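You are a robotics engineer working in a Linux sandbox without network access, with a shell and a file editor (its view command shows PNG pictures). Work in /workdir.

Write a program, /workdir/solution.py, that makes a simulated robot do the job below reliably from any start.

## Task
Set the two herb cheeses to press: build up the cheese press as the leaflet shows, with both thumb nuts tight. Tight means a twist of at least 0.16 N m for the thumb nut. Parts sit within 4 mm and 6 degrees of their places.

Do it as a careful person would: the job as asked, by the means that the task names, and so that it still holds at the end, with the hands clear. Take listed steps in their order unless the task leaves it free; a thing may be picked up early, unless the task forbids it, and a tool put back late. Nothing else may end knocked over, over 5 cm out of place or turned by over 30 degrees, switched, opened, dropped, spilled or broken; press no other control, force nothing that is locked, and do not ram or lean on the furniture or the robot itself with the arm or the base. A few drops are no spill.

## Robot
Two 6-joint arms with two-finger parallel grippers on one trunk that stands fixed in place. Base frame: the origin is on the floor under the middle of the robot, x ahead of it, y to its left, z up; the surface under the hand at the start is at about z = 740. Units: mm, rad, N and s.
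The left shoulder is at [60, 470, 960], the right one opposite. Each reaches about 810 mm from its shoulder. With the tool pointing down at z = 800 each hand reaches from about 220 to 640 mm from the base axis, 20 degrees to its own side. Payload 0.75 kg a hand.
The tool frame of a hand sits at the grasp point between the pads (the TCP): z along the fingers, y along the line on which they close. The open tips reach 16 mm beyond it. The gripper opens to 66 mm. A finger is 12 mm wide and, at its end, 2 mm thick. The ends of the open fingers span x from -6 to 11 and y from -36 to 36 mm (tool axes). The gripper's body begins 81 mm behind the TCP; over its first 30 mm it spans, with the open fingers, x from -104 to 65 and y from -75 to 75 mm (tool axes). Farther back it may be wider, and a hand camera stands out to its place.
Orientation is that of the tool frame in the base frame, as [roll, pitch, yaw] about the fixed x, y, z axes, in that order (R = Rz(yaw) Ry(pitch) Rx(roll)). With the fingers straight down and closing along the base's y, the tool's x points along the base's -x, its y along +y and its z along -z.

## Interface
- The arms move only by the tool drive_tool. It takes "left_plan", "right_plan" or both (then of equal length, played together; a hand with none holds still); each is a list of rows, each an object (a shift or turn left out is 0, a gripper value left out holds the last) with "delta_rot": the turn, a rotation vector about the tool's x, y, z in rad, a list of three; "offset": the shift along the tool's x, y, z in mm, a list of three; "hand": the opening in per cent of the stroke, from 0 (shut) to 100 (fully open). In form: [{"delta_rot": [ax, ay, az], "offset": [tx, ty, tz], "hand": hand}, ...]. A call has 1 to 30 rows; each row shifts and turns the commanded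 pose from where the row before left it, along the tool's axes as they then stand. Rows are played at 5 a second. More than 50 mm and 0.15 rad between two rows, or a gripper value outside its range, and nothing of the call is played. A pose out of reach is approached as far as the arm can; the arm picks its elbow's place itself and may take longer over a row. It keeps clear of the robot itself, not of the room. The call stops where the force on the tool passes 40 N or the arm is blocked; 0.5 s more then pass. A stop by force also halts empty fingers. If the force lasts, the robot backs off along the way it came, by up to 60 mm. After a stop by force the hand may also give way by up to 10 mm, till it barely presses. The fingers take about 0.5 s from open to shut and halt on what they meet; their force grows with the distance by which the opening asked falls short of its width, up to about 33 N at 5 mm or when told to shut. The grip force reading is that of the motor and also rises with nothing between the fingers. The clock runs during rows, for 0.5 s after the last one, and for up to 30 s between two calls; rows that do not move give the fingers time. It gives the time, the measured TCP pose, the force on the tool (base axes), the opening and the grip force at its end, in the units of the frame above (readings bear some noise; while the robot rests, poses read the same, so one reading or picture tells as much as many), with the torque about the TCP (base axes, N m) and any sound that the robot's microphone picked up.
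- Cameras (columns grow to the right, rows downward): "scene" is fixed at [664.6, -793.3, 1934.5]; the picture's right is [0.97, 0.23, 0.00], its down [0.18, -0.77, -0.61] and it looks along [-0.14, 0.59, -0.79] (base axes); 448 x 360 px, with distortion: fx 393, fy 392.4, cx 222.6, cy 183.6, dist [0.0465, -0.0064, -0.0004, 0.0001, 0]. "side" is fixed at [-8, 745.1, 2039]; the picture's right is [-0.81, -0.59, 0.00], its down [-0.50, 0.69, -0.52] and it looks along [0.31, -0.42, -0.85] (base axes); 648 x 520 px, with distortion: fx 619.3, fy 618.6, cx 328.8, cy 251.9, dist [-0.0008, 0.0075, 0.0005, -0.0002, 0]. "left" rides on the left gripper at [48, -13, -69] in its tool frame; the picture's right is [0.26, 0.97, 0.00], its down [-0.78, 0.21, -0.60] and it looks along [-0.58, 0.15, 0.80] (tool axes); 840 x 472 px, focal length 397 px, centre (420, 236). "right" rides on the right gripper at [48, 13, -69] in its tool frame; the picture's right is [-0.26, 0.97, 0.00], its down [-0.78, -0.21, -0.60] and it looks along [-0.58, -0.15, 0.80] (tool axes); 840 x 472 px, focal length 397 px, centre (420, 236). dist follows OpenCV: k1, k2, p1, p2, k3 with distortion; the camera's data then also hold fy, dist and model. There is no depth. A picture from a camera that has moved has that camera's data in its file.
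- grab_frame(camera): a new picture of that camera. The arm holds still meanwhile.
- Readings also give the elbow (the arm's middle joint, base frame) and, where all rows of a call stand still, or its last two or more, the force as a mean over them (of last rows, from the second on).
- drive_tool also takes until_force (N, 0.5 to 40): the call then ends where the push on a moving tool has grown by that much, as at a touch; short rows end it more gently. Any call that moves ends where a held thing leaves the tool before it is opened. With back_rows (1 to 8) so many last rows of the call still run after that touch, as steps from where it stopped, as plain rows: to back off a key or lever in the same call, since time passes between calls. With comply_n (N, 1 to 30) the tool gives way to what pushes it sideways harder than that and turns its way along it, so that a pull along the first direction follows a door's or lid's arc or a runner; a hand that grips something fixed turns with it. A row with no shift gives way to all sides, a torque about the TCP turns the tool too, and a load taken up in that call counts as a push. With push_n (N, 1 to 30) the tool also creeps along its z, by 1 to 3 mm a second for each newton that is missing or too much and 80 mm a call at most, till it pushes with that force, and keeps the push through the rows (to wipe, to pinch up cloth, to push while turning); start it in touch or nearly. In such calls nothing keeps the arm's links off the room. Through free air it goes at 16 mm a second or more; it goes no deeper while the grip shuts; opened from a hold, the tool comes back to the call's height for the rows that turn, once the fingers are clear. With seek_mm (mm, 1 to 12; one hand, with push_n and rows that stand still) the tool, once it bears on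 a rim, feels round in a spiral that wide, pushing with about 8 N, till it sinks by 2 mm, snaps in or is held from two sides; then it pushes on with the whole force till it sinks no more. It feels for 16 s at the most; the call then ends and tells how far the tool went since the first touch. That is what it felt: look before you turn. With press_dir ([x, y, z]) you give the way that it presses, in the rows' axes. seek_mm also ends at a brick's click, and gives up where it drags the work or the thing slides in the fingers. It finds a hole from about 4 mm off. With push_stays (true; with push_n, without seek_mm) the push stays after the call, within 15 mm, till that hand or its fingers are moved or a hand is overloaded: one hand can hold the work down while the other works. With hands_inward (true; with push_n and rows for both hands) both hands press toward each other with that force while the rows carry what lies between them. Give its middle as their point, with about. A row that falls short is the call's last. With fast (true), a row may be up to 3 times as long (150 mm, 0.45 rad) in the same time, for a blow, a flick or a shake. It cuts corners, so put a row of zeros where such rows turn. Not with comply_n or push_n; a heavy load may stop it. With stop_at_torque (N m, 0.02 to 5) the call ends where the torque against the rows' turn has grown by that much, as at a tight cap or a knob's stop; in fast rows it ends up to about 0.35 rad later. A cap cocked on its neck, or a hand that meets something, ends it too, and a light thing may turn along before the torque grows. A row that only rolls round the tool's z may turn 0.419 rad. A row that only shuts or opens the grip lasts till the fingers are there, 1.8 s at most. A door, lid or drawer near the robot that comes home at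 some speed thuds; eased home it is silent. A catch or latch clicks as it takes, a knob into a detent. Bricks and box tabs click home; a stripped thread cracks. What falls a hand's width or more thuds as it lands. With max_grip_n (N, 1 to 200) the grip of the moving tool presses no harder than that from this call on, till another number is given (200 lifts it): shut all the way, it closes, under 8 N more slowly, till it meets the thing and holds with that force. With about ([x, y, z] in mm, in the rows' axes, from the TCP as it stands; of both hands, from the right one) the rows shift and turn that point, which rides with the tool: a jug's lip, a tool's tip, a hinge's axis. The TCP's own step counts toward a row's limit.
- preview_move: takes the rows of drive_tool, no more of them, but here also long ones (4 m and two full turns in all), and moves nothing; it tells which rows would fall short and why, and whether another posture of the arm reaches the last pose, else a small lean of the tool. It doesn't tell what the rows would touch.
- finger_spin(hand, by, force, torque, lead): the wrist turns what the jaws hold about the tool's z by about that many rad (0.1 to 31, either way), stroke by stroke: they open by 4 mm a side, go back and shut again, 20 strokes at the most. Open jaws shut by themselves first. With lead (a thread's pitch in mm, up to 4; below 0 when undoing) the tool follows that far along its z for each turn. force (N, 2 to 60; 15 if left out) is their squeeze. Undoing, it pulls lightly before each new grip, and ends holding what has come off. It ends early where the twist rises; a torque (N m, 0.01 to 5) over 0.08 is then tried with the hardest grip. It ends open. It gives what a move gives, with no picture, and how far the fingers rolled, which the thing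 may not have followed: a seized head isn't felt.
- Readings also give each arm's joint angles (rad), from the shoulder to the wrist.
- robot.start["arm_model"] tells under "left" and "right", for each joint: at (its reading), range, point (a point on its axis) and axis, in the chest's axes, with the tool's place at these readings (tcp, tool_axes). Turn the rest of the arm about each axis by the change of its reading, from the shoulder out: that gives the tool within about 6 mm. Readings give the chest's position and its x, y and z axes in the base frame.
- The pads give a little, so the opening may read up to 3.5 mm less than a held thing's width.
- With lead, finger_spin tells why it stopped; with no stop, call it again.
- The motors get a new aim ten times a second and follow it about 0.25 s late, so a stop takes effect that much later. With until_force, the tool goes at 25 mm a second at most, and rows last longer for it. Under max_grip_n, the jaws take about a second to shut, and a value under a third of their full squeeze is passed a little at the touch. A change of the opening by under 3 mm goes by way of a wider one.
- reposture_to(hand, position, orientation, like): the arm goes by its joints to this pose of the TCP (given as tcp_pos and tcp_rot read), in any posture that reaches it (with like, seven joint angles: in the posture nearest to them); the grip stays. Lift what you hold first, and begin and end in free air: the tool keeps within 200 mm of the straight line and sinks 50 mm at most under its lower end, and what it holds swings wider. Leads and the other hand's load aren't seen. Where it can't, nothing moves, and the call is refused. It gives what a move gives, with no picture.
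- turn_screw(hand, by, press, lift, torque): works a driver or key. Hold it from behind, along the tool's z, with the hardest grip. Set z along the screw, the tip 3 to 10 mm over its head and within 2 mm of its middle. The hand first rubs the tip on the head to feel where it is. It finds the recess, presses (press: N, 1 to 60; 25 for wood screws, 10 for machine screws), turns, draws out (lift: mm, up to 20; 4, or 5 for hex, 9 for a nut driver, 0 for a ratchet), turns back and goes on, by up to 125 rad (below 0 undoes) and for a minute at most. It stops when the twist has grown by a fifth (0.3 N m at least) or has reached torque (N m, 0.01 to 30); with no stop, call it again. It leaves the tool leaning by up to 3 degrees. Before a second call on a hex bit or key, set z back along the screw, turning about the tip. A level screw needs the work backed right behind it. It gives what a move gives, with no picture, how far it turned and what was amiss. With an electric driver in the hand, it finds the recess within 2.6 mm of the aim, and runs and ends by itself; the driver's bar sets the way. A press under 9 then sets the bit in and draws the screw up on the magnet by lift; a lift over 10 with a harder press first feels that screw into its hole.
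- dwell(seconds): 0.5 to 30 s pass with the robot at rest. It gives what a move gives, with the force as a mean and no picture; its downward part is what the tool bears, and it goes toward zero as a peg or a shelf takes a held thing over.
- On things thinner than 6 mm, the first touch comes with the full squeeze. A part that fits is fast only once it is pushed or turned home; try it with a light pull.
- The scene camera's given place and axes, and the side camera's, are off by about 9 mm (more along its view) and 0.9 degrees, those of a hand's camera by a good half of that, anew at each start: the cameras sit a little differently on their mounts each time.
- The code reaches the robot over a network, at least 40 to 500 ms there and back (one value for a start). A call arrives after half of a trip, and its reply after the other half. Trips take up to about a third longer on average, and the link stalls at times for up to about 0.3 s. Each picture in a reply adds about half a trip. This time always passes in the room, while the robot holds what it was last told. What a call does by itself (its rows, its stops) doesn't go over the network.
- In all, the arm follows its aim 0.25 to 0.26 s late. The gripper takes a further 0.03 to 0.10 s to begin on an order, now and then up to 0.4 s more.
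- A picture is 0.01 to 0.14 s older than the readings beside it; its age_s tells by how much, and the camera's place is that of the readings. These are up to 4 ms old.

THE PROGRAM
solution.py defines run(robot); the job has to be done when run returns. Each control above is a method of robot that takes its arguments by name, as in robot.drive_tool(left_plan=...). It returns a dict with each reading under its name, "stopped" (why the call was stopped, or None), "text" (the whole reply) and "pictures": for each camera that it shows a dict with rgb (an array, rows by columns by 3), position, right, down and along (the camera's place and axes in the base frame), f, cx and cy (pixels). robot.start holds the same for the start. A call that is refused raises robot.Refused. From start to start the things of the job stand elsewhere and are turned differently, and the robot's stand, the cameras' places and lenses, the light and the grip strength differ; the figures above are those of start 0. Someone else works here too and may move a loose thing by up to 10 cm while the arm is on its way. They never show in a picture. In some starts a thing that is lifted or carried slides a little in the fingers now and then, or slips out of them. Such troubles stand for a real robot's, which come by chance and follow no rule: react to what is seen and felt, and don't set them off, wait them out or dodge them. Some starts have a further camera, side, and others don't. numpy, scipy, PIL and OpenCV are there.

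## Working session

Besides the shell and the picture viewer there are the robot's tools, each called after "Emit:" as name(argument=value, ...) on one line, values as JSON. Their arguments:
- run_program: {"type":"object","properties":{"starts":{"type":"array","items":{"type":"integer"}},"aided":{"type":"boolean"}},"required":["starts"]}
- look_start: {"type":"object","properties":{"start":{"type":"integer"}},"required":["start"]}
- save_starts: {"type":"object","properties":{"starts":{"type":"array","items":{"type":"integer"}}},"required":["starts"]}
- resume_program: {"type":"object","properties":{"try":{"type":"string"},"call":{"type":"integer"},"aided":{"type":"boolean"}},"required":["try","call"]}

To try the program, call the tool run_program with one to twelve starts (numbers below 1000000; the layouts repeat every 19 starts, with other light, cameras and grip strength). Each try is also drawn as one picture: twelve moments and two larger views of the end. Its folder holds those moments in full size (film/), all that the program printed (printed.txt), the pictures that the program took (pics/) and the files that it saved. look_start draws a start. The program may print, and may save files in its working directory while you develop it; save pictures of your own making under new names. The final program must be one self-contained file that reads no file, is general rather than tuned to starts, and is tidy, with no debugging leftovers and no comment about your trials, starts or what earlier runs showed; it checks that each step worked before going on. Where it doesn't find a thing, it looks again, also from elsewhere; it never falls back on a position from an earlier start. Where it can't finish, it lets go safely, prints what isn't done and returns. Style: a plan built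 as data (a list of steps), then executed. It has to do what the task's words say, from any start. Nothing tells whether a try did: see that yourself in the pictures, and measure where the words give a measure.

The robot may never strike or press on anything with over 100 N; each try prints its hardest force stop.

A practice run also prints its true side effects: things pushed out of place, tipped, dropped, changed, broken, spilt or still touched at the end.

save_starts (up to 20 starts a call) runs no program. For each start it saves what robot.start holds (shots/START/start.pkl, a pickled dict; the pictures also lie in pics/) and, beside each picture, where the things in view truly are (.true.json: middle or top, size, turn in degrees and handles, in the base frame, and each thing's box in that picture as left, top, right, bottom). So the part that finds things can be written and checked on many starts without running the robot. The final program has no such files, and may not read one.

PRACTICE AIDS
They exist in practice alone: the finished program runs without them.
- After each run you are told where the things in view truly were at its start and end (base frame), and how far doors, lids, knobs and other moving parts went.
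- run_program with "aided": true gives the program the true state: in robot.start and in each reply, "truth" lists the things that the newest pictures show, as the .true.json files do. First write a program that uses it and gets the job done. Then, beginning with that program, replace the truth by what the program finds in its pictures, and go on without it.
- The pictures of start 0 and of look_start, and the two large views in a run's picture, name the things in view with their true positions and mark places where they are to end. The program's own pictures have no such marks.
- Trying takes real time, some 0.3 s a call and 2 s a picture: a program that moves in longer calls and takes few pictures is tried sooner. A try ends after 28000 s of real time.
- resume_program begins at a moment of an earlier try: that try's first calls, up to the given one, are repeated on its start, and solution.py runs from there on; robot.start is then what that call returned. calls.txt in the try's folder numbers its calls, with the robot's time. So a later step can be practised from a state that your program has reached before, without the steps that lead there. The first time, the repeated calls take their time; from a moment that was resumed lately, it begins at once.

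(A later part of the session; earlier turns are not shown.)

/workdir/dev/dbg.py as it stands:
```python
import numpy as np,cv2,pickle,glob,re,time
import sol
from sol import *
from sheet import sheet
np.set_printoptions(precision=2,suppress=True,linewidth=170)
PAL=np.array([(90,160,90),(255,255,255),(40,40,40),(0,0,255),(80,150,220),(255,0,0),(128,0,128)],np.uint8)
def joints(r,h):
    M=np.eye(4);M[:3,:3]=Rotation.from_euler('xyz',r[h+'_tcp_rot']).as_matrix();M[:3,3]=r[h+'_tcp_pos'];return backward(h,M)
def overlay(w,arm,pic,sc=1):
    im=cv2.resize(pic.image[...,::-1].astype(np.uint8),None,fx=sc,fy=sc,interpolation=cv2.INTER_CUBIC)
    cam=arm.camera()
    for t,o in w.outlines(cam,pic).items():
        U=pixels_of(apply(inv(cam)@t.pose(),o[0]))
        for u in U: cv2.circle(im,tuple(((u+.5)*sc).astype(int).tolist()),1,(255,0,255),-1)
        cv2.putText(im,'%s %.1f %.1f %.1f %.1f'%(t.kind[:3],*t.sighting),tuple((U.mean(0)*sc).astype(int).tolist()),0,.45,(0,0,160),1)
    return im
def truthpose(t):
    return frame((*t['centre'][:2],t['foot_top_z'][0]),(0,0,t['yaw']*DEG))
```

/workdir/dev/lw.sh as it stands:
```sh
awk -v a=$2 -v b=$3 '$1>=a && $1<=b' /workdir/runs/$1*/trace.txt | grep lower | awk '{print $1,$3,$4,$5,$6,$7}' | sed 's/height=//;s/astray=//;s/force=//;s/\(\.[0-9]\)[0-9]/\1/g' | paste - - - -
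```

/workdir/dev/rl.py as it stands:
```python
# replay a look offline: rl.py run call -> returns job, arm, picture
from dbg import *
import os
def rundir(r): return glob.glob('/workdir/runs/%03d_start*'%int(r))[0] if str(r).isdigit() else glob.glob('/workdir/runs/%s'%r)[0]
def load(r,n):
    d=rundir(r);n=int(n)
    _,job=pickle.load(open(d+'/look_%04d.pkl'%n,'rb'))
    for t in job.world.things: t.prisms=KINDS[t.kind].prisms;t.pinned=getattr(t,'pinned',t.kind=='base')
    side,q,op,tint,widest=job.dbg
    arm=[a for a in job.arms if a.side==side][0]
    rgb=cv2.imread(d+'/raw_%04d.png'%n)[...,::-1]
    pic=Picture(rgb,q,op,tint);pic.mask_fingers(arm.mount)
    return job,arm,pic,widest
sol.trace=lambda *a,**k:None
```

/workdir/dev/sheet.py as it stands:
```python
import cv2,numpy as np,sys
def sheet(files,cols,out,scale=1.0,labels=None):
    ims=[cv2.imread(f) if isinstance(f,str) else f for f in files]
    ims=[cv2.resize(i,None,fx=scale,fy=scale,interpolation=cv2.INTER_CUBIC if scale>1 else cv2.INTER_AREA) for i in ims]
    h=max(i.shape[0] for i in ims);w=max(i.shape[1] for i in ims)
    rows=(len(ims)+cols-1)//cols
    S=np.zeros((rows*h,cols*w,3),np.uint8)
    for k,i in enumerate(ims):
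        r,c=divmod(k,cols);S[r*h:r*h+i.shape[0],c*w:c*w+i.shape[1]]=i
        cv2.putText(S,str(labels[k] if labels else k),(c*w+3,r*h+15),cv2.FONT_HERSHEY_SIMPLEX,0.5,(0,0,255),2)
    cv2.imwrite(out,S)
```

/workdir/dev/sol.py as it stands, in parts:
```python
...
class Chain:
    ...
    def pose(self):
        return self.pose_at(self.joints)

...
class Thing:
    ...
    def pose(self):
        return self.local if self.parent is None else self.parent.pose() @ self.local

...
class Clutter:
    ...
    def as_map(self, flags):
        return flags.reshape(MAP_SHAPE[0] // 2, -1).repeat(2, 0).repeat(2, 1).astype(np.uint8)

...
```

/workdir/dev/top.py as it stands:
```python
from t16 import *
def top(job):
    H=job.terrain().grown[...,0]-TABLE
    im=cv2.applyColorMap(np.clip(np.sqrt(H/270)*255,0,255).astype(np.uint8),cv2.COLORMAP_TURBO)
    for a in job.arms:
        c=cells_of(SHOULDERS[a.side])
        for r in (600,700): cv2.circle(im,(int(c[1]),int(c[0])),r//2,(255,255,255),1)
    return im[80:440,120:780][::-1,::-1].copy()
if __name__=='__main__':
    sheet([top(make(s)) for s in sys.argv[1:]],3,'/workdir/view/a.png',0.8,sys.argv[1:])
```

View /workdir/view/a.png

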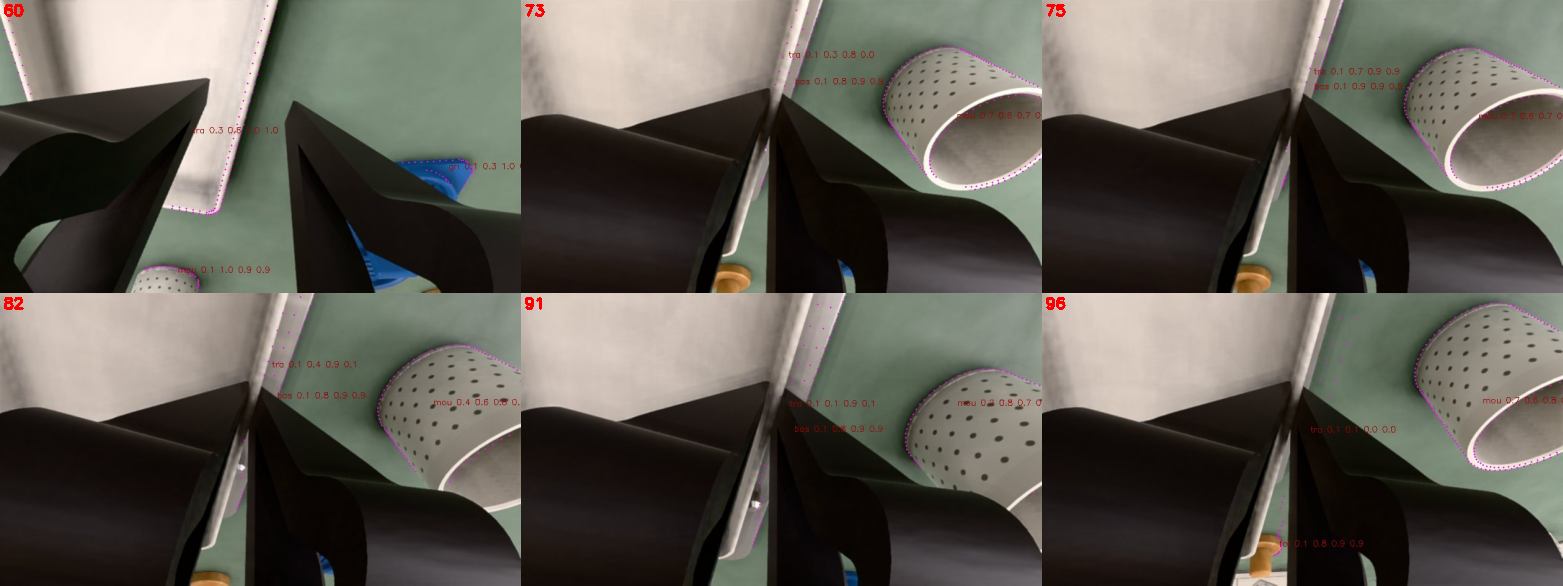

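```bash
cd /workdir/dev; ./lw.sh 031_start17 70 175; grep -v -E " (lower|lift|held|hover) " ../runs/031_start17/trace.txt | cut -c1-170 | tail -n +5
```

```text
70 20.4 1.9 [1.0 -0.6 0.1]	71 9.5 0.8 [-0.6 -1.6 0.5]	72 3.8 0.6 [1.1 -0.4 0.6]	73 -0.2 1.3 [-0.2 1.3 -0.2]
74 20.5 1.5 [-0.2 1.3 -0.2]	75 16.7 2.7 [-2.3 2.3 -0.2]	76 13.6 2.5 [-1.9 3.3 -0.4]	77 12.5 1.9 [0.1 1.2 0.6]
78 11.1 3.2 [0.6 0.7 0.0]	79 10.2 3.4 [0.2 -0.3 2.0]	80 7.8 1.3 [-0.1 0.8 0.6]	81 3.8 1.0 [1.5 0.4 1.3]
82 3.6 1.2 [0.2 1.5 7.5]	84 5.7 1.5 [0.1 0.0 -3.2]	85 6.3 1.4 [-0.2 1.5 -1.5]	86 7.5 0.9 [-1.3 2.8 -2.0]
87 7.6 1.1 [-3.5 4.1 -1.0]	88 7.5 1.4 [-4.5 6.0 1.4]	89 6.1 2.0 [-6.3 5.3 2.0]	93 28.1 3.2 [-0.2 -0.2 -0.2]
94 11.3 1.4 [-0.7 -0.6 0.3]	95 4.2 1.2 [0.2 -0.2 0.1]	96 1.5 1.4 [0.3 -0.3 0.0]	97 -0.7 1.1 [0.7 -1.1 -0.1]
98 20.1 1.2 [0.7 -1.1 -0.1]	99 18.2 0.8 [0.2 -0.6 0.6]	100 16.5 1.0 [0.2 -0.5 0.8]	101 14.7 1.9 [-1.1 0.7 0.4]
102 10.9 3.4 [-0.8 2.7 0.1]	103 7.4 1.8 [-3.0 4.2 0.6]	104 6.1 1.4 [-1.3 1.8 -0.2]	105 3.5 1.4 [-2.3 3.6 3.1]
106 3.4 1.5 [-5.2 6.5 8.9]	110 27.9 0.9 [0.2 -1.0 0.3]	111 10.7 1.1 [1.2 -1.3 0.8]	112 5.7 1.3 [0.2 -1.6 1.2]
113 1.6 1.5 [-0.1 -0.2 0.6]	114 -0.9 2.3 [-0.8 0.2 -0.2]	115 20.0 2.2 [-0.8 0.2 -0.2]	116 14.3 3.9 [-2.3 3.6 0.0]
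117 10.9 2.0 [-2.5 3.7 0.4]	118 10.7 4.5 [0.6 0.4 0.1]	119 9.8 4.4 [0.3 -1.9 2.9]	120 6.2 0.8 [-0.6 -1.7 1.1]
121 3.8 1.9 [-2.6 2.1 5.7]	123 6.3 1.5 [1.3 -1.7 -2.6]	124 6.8 2.2 [-1.0 0.4 -2.6]	125 7.3 0.6 [-1.4 0.5 -1.4]
126 8.1 1.0 [-3.2 2.4 -1.1]	127 8.4 1.1 [-5.3 4.6 1.4]	131 27.4 2.2 [0.8 -1.1 -0.3]	132 10.6 0.7 [-0.2 -1.2 0.5]
133 3.8 0.6 [-0.1 -0.7 0.6]	134 1.5 0.6 [0.5 -0.5 0.6]	135 0.1 0.4 [0.2 -0.1 -0.2]	136 21.1 0.7 [0.2 -0.1 -0.2]
137 19.0 0.9 [0.1 -1.0 0.5]	138 17.4 0.4 [0.1 -1.1 0.1]	139 14.1 1.3 [0.3 -0.5 0.2]	140 10.1 1.2 [0.1 0.2 1.4]
141 7.9 0.7 [-0.7 0.2 1.0]	142 4.0 1.1 [0.0 1.3 2.9]	143 3.6 0.8 [0.6 -0.2 6.0]	145 4.1 1.4 [2.1 -5.8 -2.4]
146 4.1 1.4 [1.9 -2.8 -2.5]	147 4.2 1.4 [-0.1 -0.2 -1.7]	148 4.3 1.3 [-0.7 0.9 -1.6]	149 4.1 0.5 [-3.3 2.7 1.3]
150 3.6 0.9 [-4.6 3.2 5.1]	152 5.5 1.2 [-0.4 0.7 -2.2]	153 6.3 0.7 [0.0 -0.5 -2.8]	154 6.5 1.2 [-2.0 -0.2 -1.5]
155 6.5 1.5 [-2.6 1.0 -0.5]	156 6.4 1.6 [-4.3 3.8 1.3]	161 29.1 4.2 [-0.4 0.1 -0.2]	162 10.7 0.6 [0.2 -1.1 0.2]
163 4.7 0.9 [0.5 -0.3 -0.3]	164 0.2 3.0 [0.0 -0.2 0.8]	165 9.2 2.9 [0.0 -0.2 0.8]	166 5.2 5.1 [-2.5 -0.4 -0.2]
167 3.6 1.5 [-2.1 0.5 0.6]	168 2.9 2.7 [-3.7 0.4 5.3]		
90 placed short=6.14 error=[-0.96 0.99 6.72] tilt=0.59
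107 placed short=3.42 error=[-0.99 0.87 3.52] tilt=0.23
128 placed short=8.40 error=[-0.93 0.50 6.70] tilt=1.30
157 placed short=6.40 error=[-0.96 0.34 6.06] tilt=0.26
158 SETBACK why=the tray does not go into its place
169 placed short=2.99 error=[0.01 -1.72 2.95] tilt=0.11
174 plan arm=left cost=3.79 direct=True tilt=0.00 at=[440.87 481.51 739.93]
192 down short=0.29
193 shut opening=2.00
211 placed short=-1.34 error=[0.40 -0.34 -0.48] tilt=0.92
218 seat seated=(1.37 0.60 1.00 0.16) amiss=(1.37 0.62 0.99 0.17) error=[-1.41 -0.34 -0.31] tilt=0.56
218 step name=fit the grid t=307.10 cpu=36.88 wall=250.94
218 plan arm=left cost=6.94 direct=True tilt=12.00 at=[651.87 307.12 740.06]
233 down short=-0.50
234 shut opening=28.80
252 placed short=2.14 error=[-0.16 -0.30 1.89] tilt=0.26
259 seat seated=(1.45 0.69 1.00 0.71) amiss=(1.46 0.48 0.97 0.68) error=[-2.33 0.35 2.37] tilt=2.46
259 step name=fit the first mould t=359.40 cpu=43.65 wall=301.62
259 plan arm=left cost=2.73 direct=True tilt=0.00 at=[607.01 458.40 739.91]
277 down short=-0.26
278 shut opening=58.90
293 placed short=-0.12 error=[-2.34 0.41 -0.04] tilt=0.60
301 seat seated=(1.69 0.68 1.00 0.57) amiss=(1.68 0.62 1.00 0.48) error=[-2.82 0.07 -2.36] tilt=0.46
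301 step name=fit the second mould t=414.60 cpu=50.19 wall=350.38
301 plan arm=left cost=3.88 direct=True tilt=22.00 at=[674.82 551.59 740.23]
320 down short=0.05
321 shut opening=58.50
337 placed short=0.06 error=[-1.71 -0.53 0.11] tilt=0.92
345 seat seated=(1.33 0.74 1.00 0.70) amiss=(1.34 0.65 1.00 0.69) error=[-0.60 -1.26 0.53] tilt=1.16
345 step name=fit the first cheese t=480.60 cpu=56.32 wall=409.14
345 plan arm=right cost=8.18 direct=True tilt=31.00 at=[388.08 -247.74 740.68]
362 down short=-1.19
363 shut opening=50.50
382 placed short=-1.26 error=[-1.54 -1.04 -1.15] tilt=0.32
389 seat seated=(1.28 0.36 0.80 0.41) amiss=(1.03 0.68 1.00 0.65) error=[-0.15 -0.32 -14.39] tilt=3.67
389 step name=fit the second cheese t=548.10 cpu=63.45 wall=463.91
389 plan arm=right cost=9.59 direct=True tilt=38.00 at=[550.95 -247.83 745.52]
406 down short=-2.17
407 shut opening=50.60
425 placed short=-4.39 error=[-0.06 1.28 -4.40] tilt=0.29
434 seat seated=(0.98 0.45 0.78 0.26) amiss=(1.04 0.55 0.73 0.30) error=[-2.25 -2.19 -0.52] tilt=3.45
434 step name=fit the first follower t=610.20 cpu=69.70 wall=517.70
434 plan arm=left cost=3.92 direct=True tilt=22.00 at=[581.97 126.56 739.55]
450 down short=-2.13
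451 shut opening=24.60
469 placed short=-0.33 error=[1.37 -0.11 0.10] tilt=0.57
476 seat seated=(1.78 0.68 1.00 0.46) amiss=(1.77 0.75 1.00 0.45) error=[1.57 -0.73 -0.31] tilt=0.23
476 step name=fit the second follower t=660.00 cpu=75.55 wall=561.75
476 plan arm=left cost=10.21 direct=True tilt=44.00 at=[618.71 19.35 739.66]
493 down short=-2.15
494 shut opening=24.10
514 placed short=-1.12 error=[0.83 -0.05 -1.09] tilt=2.27
521 seat seated=(1.04 0.66 0.96 0.51) amiss=(1.04 0.58 0.93 0.56) error=[2.30 -0.36 4.50] tilt=6.89
521 step name=make room for the last parts t=718.40 cpu=81.74 wall=611.14
521 step name=fit the bar t=718.40 cpu=83.13 wall=612.53
521 plan arm=right cost=16.92 direct=False tilt=12.00 at=[668.24 -264.66 740.16]
540 down short=1.65
541 shut opening=33.00
554 placed short=4.77 error=[0.58 -1.20 4.93] tilt=0.21
565 placed short=3.88 error=[1.58 -2.30 4.15] tilt=0.41
576 placed short=2.36 error=[0.28 0.53 3.03] tilt=0.37
581 plan arm=left cost=2.23 direct=True tilt=0.00 at=[290.30 28.36 740.26]
601 down short=0.24
602 shut opening=31.20
637 placed short=45.33 error=[-0.17 -0.71 45.19] tilt=0.08
669 placed short=48.58 error=[-0.42 0.13 48.41] tilt=0.31
702 placed short=47.21 error=[-0.38 0.09 47.24] tilt=0.16
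728 placed short=0.14 error=[1.34 -0.54 0.17] tilt=0.44
735 seat seated=(1.35 0.81 1.00 0.86) amiss=(1.35 0.83 1.00 0.86) error=[0.42 -0.70 0.24] tilt=0.79
735 step name=fit the first spring t=949.70 cpu=109.38 wall=822.99
735 plan arm=right cost=6.81 direct=True tilt=31.00 at=[540.40 -330.80 740.14]
753 down short=-0.53
754 shut opening=16.80
756 SOUND l=heard: thud, thud
764 plan arm=right cost=6.21 direct=True tilt=31.00 at=[586.14 -84.67 740.00]
808 SETBACK why=the spring is not where it was
808 plan arm=right cost=6.21 direct=True tilt=31.00 at=[584.22 -85.27 740.00]
847 SETBACK why=the spring is not where it was
847 plan arm=right cost=6.22 direct=True tilt=31.00 at=[584.31 -85.22 740.00]
886 SETBACK why=the spring is not where it was
886 plan arm=right cost=6.21 direct=True tilt=31.00 at=[584.50 -85.21 740.00]
925 SETBACK why=the spring is not where it was
925 plan arm=right cost=6.22 direct=True tilt=31.00 at=[584.16 -85.36 740.00]
964 SETBACK why=the spring is not where it was
964 plan arm=right cost=6.21 direct=True tilt=31.00 at=[584.47 -85.15 740.00]
1003 SETBACK why=the spring is not where it was
1003 plan arm=right cost=6.23 direct=True tilt=31.00 at=[584.00 -85.26 740.00]
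1042 SETBACK why=the spring is not where it was
```

```bash
cd /workdir/dev; python - <<'E'
from dbg import *
d='/workdir/runs/031_start17/'
sheet([d+'raw_%04d.png'%n for n in (43,45,48,90)],2,'/workdir/view/a.png',0.95)
E
```

```text
(no output)
```

View /workdir/view/a.png

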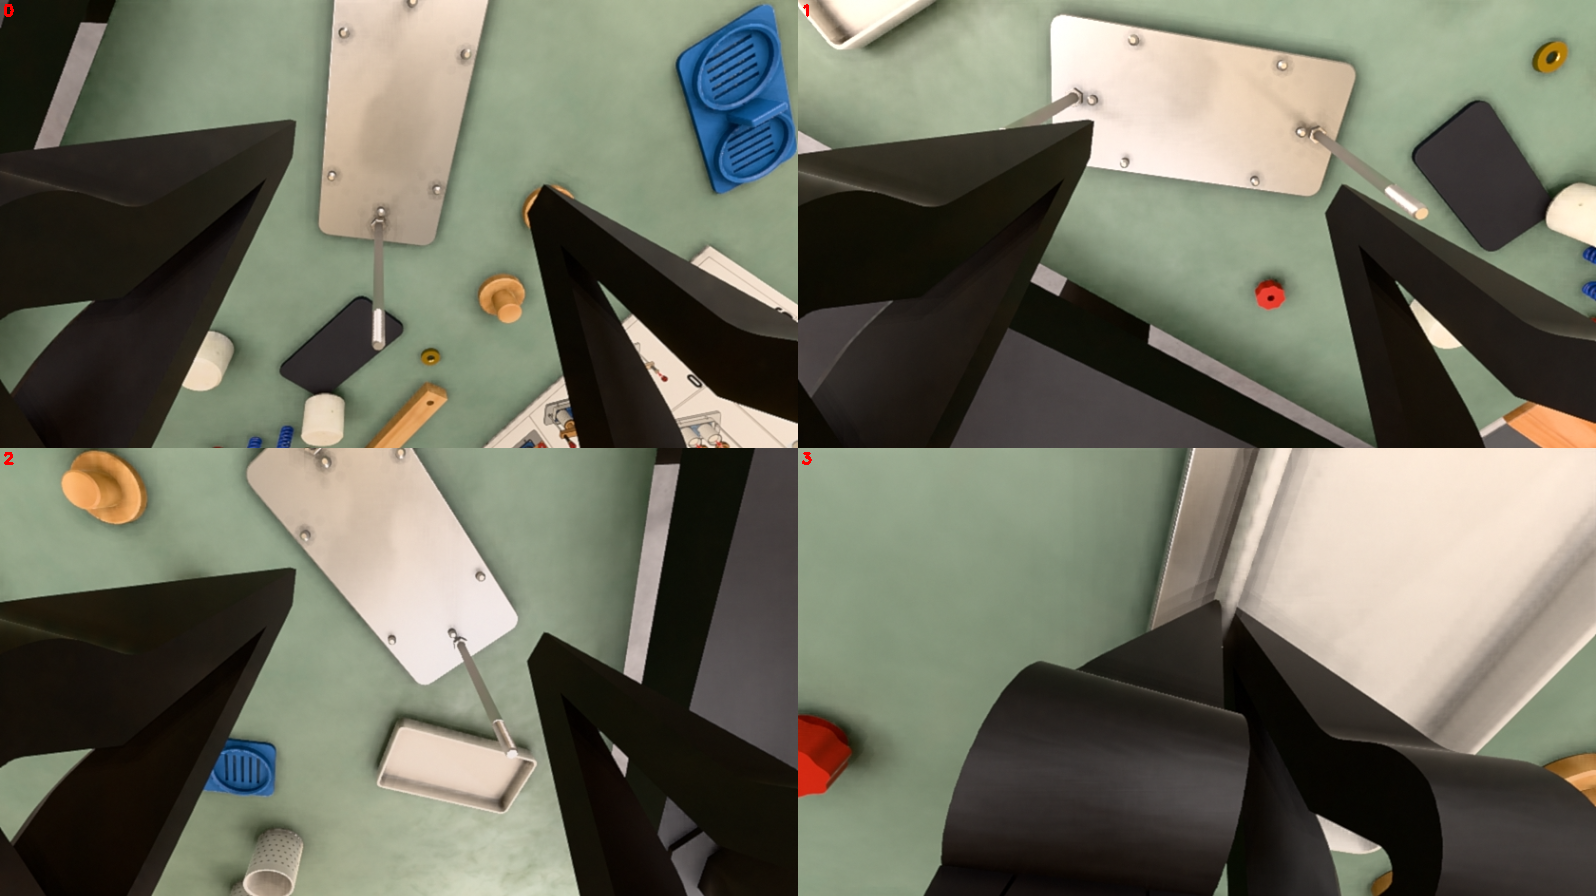

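```bash
cd /workdir/dev; sed -n '750,766p' ../runs/031_start17/calls.txt | cut -c1-260; awk '$1>=750 && $1<=766' ../runs/031_start17/trace.txt | cut -c1-200; ./lw.sh 031_start17 605 730; python - <<'E'
from dbg import *
d='/workdir/runs/031_start17/'
f=[x for x in sorted(glob.glob(d+'ov_*')) if 740<int(x.split('ov_')[1][:4])<775]
print([x[-12:] for x in f])
sheet(f[:9],3,'/workdir/view/a.png',0.62,[x[-12:-8] for x in f])
E
```

```text
750 975.0 s drive_tool
751 975.8 s drive_tool
752 976.5 s drive_tool
753 977.3 s drive_tool
754 978.4 s drive_tool
755 979.8 s drive_tool
756 986.6 s drive_tool
757 987.4 s drive_tool
758 988.6 s drive_tool
759 989.4 s reposture_to
760 996.2 s drive_tool
761 998.2 s drive_tool
762 998.2 s grab_frame
763 1005.4 s drive_tool
764 1005.5 s grab_frame
765 1011.1 s drive_tool
766 1011.8 s reposture_to
750 lower height=9.05 astray=0.18 force=[-4.40 -2.30 1.40]
751 lower height=6.56 astray=2.75 force=[2.00 0.60 0.50]
752 lower height=1.77 astray=0.82 force=[2.70 1.30 0.40]
753 lower height=-0.53 astray=1.96 force=[-3.50 -1.90 1.50]
753 down short=-0.53
754 shut opening=16.80
755 lift moved=[-1.18 0.58 22.29] flip=[-6.38 -24.87 -2.37 -0.89 7.70 -13.22] way=[-0.09 -23.04 1.52 0.30 19.66 -8.75]
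756 SOUND l=heard: thud, thud
757 STOPPED why=stopped in row 2 (right hand): the held thing left the tool; the commanded pose is now the
757 SETBACK why=the right arm stopped short (stopped in row 2 (right hand): the held thing left the tool; the commanded pose is now the measured one)
764 plan arm=right cost=6.21 direct=True tilt=31.00 at=[586.14 -84.67 740.00]
605 16.3 1.4 [4.5 -4.7 0.4]	606 7.1 1.1 [3.8 -4.5 -0.1]	607 2.7 0.9 [3.5 -4.4 0.2]	608 1.7 0.7 [3.8 -3.8 0.0]
609 -0.8 1.4 [3.8 -4.5 -1.3]	610 77.1 1.4 [3.8 -4.5 -1.3]	611 77.1 1.4 [2.7 -3.1 -0.9]	612 77.2 0.7 [0.4 -0.2 -0.7]
613 77.2 0.7 [1.4 -0.1 -0.7]	614 76.8 1.6 [3.0 -2.5 0.7]	615 75.1 0.6 [0.7 -1.4 -1.0]	616 74.5 0.9 [2.0 -1.2 0.1]
617 70.9 0.5 [0.7 -1.6 0.0]	618 69.1 1.5 [-1.7 1.2 -1.0]	619 66.4 0.8 [-0.7 1.0 0.4]	620 64.6 1.0 [-0.7 0.8 2.5]
621 60.9 1.0 [-0.8 1.3 1.9]	622 55.1 0.9 [-0.2 0.9 2.0]	623 45.8 1.1 [-0.2 0.9 1.1]	624 39.2 1.2 [-1.6 1.2 10.7]
626 42.4 2.0 [0.8 -1.5 -0.6]	627 42.6 1.0 [1.0 -1.6 -1.0]	628 41.2 1.2 [2.7 -0.5 0.0]	629 39.1 1.1 [1.9 -1.2 2.6]
630 38.9 1.1 [0.2 -0.2 5.4]	632 44.2 1.2 [0.5 0.3 -2.8]	633 45.5 0.9 [-1.4 1.7 -3.0]	634 45.6 0.9 [-1.0 1.9 -1.6]
635 45.7 0.9 [-2.5 3.0 -3.1]	636 45.3 0.9 [-0.4 2.6 2.5]	640 15.2 3.3 [0.9 -1.2 -1.7]	641 10.9 2.7 [4.1 -4.3 -0.8]
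642 3.4 0.7 [4.3 -4.6 -0.1]	643 1.6 0.7 [3.6 -5.3 0.2]	644 0.4 0.5 [3.3 -4.2 -0.5]	645 78.4 0.3 [3.3 -4.2 -0.5]
646 76.8 0.3 [4.1 -3.6 -0.5]	647 74.7 0.3 [3.3 -3.4 0.0]	648 72.1 0.7 [3.7 -2.9 -1.1]	649 70.3 0.4 [2.7 -3.5 -0.1]
650 69.2 2.3 [-0.9 1.7 0.0]	651 69.3 1.0 [-1.8 1.1 -1.4]	652 69.5 0.7 [-0.2 1.6 1.5]	653 65.1 0.9 [-0.1 1.2 0.8]
654 62.5 0.8 [0.1 0.4 0.5]	655 58.6 0.6 [-0.6 1.4 1.4]	656 52.1 0.7 [0.4 0.1 1.5]	657 40.4 0.9 [-1.4 0.5 1.1]
658 38.8 1.1 [-2.2 4.6 15.2]	660 44.4 2.5 [0.2 0.3 -3.3]	661 46.5 1.2 [-1.1 1.3 -2.7]	662 47.0 0.5 [-3.0 3.9 -1.7]
663 47.1 0.5 [-0.6 2.3 0.0]	664 47.0 0.5 [-2.7 4.5 2.1]	666 48.5 0.5 [-1.8 3.9 -2.0]	667 48.7 0.5 [-2.8 3.6 -2.3]
668 48.5 0.6 [-3.9 4.1 1.8]	672 21.3 1.2 [2.8 -2.8 -0.9]	673 11.4 0.6 [3.6 -4.5 -0.5]	674 6.9 0.7 [3.2 -2.9 0.1]
675 1.6 0.7 [3.1 -2.8 0.1]	676 1.0 0.9 [1.9 -2.0 -0.1]	677 0.9 0.6 [2.8 -2.3 0.6]	678 -1.5 2.0 [3.3 -2.2 -1.1]
679 76.6 1.9 [3.3 -2.2 -1.1]	680 74.3 0.5 [2.1 -2.3 -1.7]	681 70.2 1.6 [2.0 -3.3 -1.4]	682 70.1 1.1 [1.4 -1.1 -1.0]
683 70.1 0.7 [0.0 0.3 -1.6]	684 68.7 0.5 [1.1 -0.8 1.4]	685 63.3 1.6 [-2.0 2.0 -0.6]	686 62.6 1.2 [0.0 0.3 1.3]
687 58.7 1.3 [-0.1 1.3 0.9]	688 52.1 1.3 [-0.3 1.6 1.2]	689 41.8 1.4 [-0.5 1.7 1.6]	690 39.0 1.4 [-2.3 3.8 16.7]
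692 41.9 2.3 [1.9 -1.8 -3.6]	693 42.9 2.3 [-0.6 1.2 -2.9]	694 44.7 0.5 [-0.8 1.4 -3.1]	695 44.7 0.4 [-2.5 3.6 -2.6]
696 44.7 0.4 [-1.4 2.1 -1.5]	697 44.7 0.4 [-2.0 3.5 1.1]	699 47.1 0.5 [-1.9 1.8 -3.7]	700 47.2 0.5 [0.0 0.9 -1.9]
701 47.2 0.6 [-3.1 4.8 0.0]	705 24.1 2.9 [0.2 -0.7 -1.5]	706 15.2 2.5 [2.0 -3.1 0.0]	707 8.8 0.9 [1.2 -1.4 0.0]
708 4.9 0.6 [1.5 -0.3 0.9]	709 3.4 0.6 [1.8 -1.3 0.9]	710 2.3 0.7 [-1.1 -0.2 -0.2]	711 1.4 0.9 [-0.5 -0.4 1.0]
712 -0.9 0.5 [0.9 0.7 1.3]	713 76.9 0.5 [0.9 0.7 1.3]	714 75.9 0.3 [0.0 -1.3 -0.6]	715 73.7 0.4 [0.1 -0.6 -0.3]
716 70.2 0.5 [0.7 -1.4 0.2]	717 67.8 0.5 [0.8 -0.1 1.0]	718 64.7 0.4 [0.8 -0.7 0.6]	719 61.8 0.9 [1.7 -0.4 0.3]
720 56.4 1.5 [0.3 -0.8 0.5]	721 47.5 1.2 [-0.4 -1.3 0.6]	722 36.5 1.4 [0.7 -0.8 0.8]	723 24.4 1.4 [-0.5 -0.4 0.5]
724 11.5 1.7 [0.7 -0.5 1.0]	725 5.3 1.4 [-0.5 -1.1 0.6]	726 1.8 1.6 [1.1 -0.5 0.9]	727 0.1 1.7 [1.1 -0.7 4.5]
['0745_133.jpg', '0762_134.jpg', '0764_135.jpg', '0767_136.jpg', '0772_137.jpg']
```

View /workdir/view/a.png

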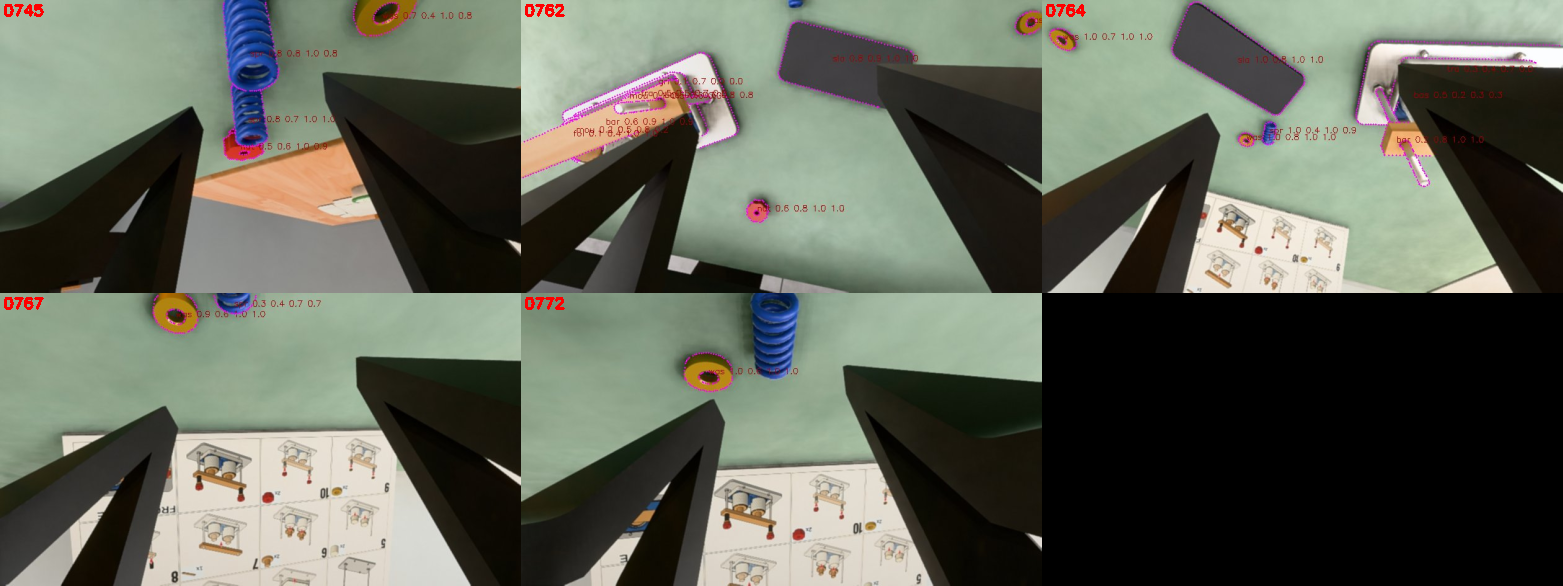

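```bash
cd /workdir/dev; grep -v -E " (lower|lift|held|hover) " ../runs/031_start5/trace.txt | cut -c1-170 | sed -n '8,50p'; cat > tj.py <<'E'
from top import *
from rl import *
def last(r,n=None):
    f=sorted(glob.glob(rundir(r)+'/ck_*.pkl'));f=[x for x in f if n is None or int(x[-8:-4])<=int(n)][-1]
    job=pickle.load(open(f,'rb'))[1]
    for t in job.world.things: t.prisms=KINDS[t.kind].prisms
    return job
if __name__=='__main__':
    ims=[]
    for r in sys.argv[1:]:
        job=last(*r.split(':'));ims.append(top(job))
        c=job.clutter;m=(c.as_map(c.bare)*100+c.as_map(c.foreign&~c.bare)*255)[80:440,120:780][::-1,::-1];ims.append(cv2.cvtColor(m.copy(),8))
        print(r,[(t.kind,*t.pose()[:3,3].round().astype(int).tolist(),round(t.evidence,1)) for t in job.world.things if t.parent is None])
    sheet(ims,2,'/workdir/view/a.png',1)
E
python tj.py 031_start5; python -c "
import json;print(json.dumps(json.load(open('/workdir/shots/0/pics/000_side.true.json')))[:900])"
```

```text
112 step name=fit the grid t=233.00 cpu=30.00 wall=175.57
112 plan arm=left cost=27.86 direct=False tilt=49.00 at=[649.58 58.33 739.98]
126 down short=-0.87
127 shut opening=29.90
141 placed short=2.04 error=[0.68 -1.64 1.96] tilt=1.39
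146 plan arm=left cost=2.35 direct=True tilt=0.00 at=[501.56 209.51 740.66]
162 down short=0.51
163 shut opening=7.40
182 placed short=1.04 error=[0.49 0.23 1.24] tilt=0.49
190 seat seated=(1.58 0.69 1.00 0.75) amiss=(1.59 0.70 1.00 0.75) error=[0.64 0.08 1.34] tilt=0.16
190 step name=fit the first mould t=352.90 cpu=42.11 wall=277.63
190 plan arm=left cost=2.98 direct=True tilt=0.00 at=[501.62 442.98 739.83]
207 down short=-0.33
208 shut opening=57.90
225 placed short=-0.12 error=[0.45 0.40 0.37] tilt=0.35
232 seat seated=(1.70 0.79 1.00 0.75) amiss=(1.70 0.75 1.00 0.64) error=[-0.18 -0.45 -2.32] tilt=0.16
232 step name=fit the second mould t=421.80 cpu=48.58 wall=336.63
232 plan arm=left cost=4.82 direct=True tilt=31.00 at=[725.28 397.36 740.02]
251 down short=-0.28
252 shut opening=58.50
267 placed short=0.63 error=[1.46 -0.41 1.24] tilt=0.48
275 seat seated=(1.48 0.73 1.00 0.66) amiss=(1.47 0.75 1.00 0.67) error=[2.11 -0.32 -1.10] tilt=0.59
275 step name=fit the first cheese t=494.00 cpu=56.73 wall=397.83
275 plan arm=right cost=6.79 direct=True tilt=22.00 at=[542.27 -120.30 740.18]
291 down short=0.05
292 shut opening=50.60
310 placed short=-1.27 error=[0.03 0.96 -1.91] tilt=1.24
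317 seat seated=(1.30 0.56 0.81 0.47) amiss=(1.30 0.54 0.84 0.60) error=[-0.85 -2.87 -3.24] tilt=4.96
317 step name=fit the second cheese t=567.50 cpu=63.31 wall=455.89
317 plan arm=right cost=6.81 direct=True tilt=22.00 at=[285.27 -315.24 741.21]
335 down short=-0.72
336 shut opening=50.50
354 placed short=0.48 error=[0.53 -0.11 0.86] tilt=0.77
361 seat seated=(1.51 0.45 0.81 0.36) amiss=(1.44 0.62 0.84 0.43) error=[1.00 0.13 -3.25] tilt=3.25
361 step name=fit the first follower t=642.50 cpu=69.90 wall=517.41
361 plan arm=right cost=4.41 direct=True tilt=22.00 at=[330.10 -138.56 740.13]
378 down short=-1.15
379 shut opening=24.30
398 placed short=1.59 error=[-2.52 0.01 1.77] tilt=0.82
406 seat seated=(1.72 0.80 1.00 0.43) amiss=(1.86 0.45 0.83 0.46) error=[-2.97 -0.85 7.59] tilt=7.28
406 step name=fit the second follower t=710.60 cpu=76.72 wall=574.96
410 SETBACK why=no arm can bring the follower to its place
414 SETBACK why=no arm can bring the follower to its place
031_start5 [('nut', 629, -407, 740, np.float64(5.2)), ('bar', 723, -275, 740, np.float64(14.7)), ('follower', 708, -427, 740, np.float64(6.6)), ('bar', 723, -275, 740, np.float64(14.6)), ('spring', 619, -91, 740, np.float64(19.8)), ('nut', 474, -317, 740, np.float64(7.9)), ('washer', 527, -233, 740, np.float64(12.7)), ('spring', 526, -188, 740, np.float64(14.4)), ('base', 379, 58, 740, np.float64(12.5)), ('slate', 453, -191, 740, np.float64(17.9)), ('washer', 233, -249, 740, np.float64(8.6))]
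{"time_s": 0.0, "things": [{"name": "cheese press base", "centre": [462.0, 111.0, 830.0], "size": [250.0, 120.0, 181.0], "yaw": -88.0, "tilt": 0, "foot_top_z": [740.0, 921.0], "box": [274, 182, 369, 305]}, {"name": "whey tray", "centre": [377.0, 380.0, 751.0], "size": [170.0, 90.0, 22.0], "yaw": 116.0, "tilt": 0, "foot_top_z": [740.0, 762.0], "box": [254, 319, 309, 399]}, {"name": "draining grid", "centre": [556.0, 411.0, 757.0], "size": [160.0, 80.0, 34.0], "yaw": -84.0, "tilt": 0, "foot_top_z": [740.0, 774.0], "box": [178, 294, 244, 363]}, {"name": "pressing bar", "centre": [660.0, -122.0, 748.0], "size": [244.0, 32.0, 16.0], "yaw": -93.0, "tilt": 0, "foot_top_z": [740.0, 756.0], "box": [279, 128, 346, 191]}, {"name": "cheese mould", "centre": [711.0, 325.0, 770.0], "size": [60.0, 60.0, 60.0], "yaw": -90.0, "tilt": 0, "foot_top_z": [740.0, 800.0], "box": [169, 244, 199, 278]}, {"name":/workdir/dev/top.py:4: RuntimeWarning: invalid value encountered in sqrt
  im=cv2.applyColorMap(np.clip(np.sqrt(H/270)*255,0,255).astype(np.uint8),cv2.COLORMAP_TURBO)
/workdir/dev/top.py:4: RuntimeWarning: invalid value encountered in cast
  im=cv2.applyColorMap(np.clip(np.sqrt(H/270)*255,0,255).astype(np.uint8),cv2.COLORMAP_TURBO)
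```

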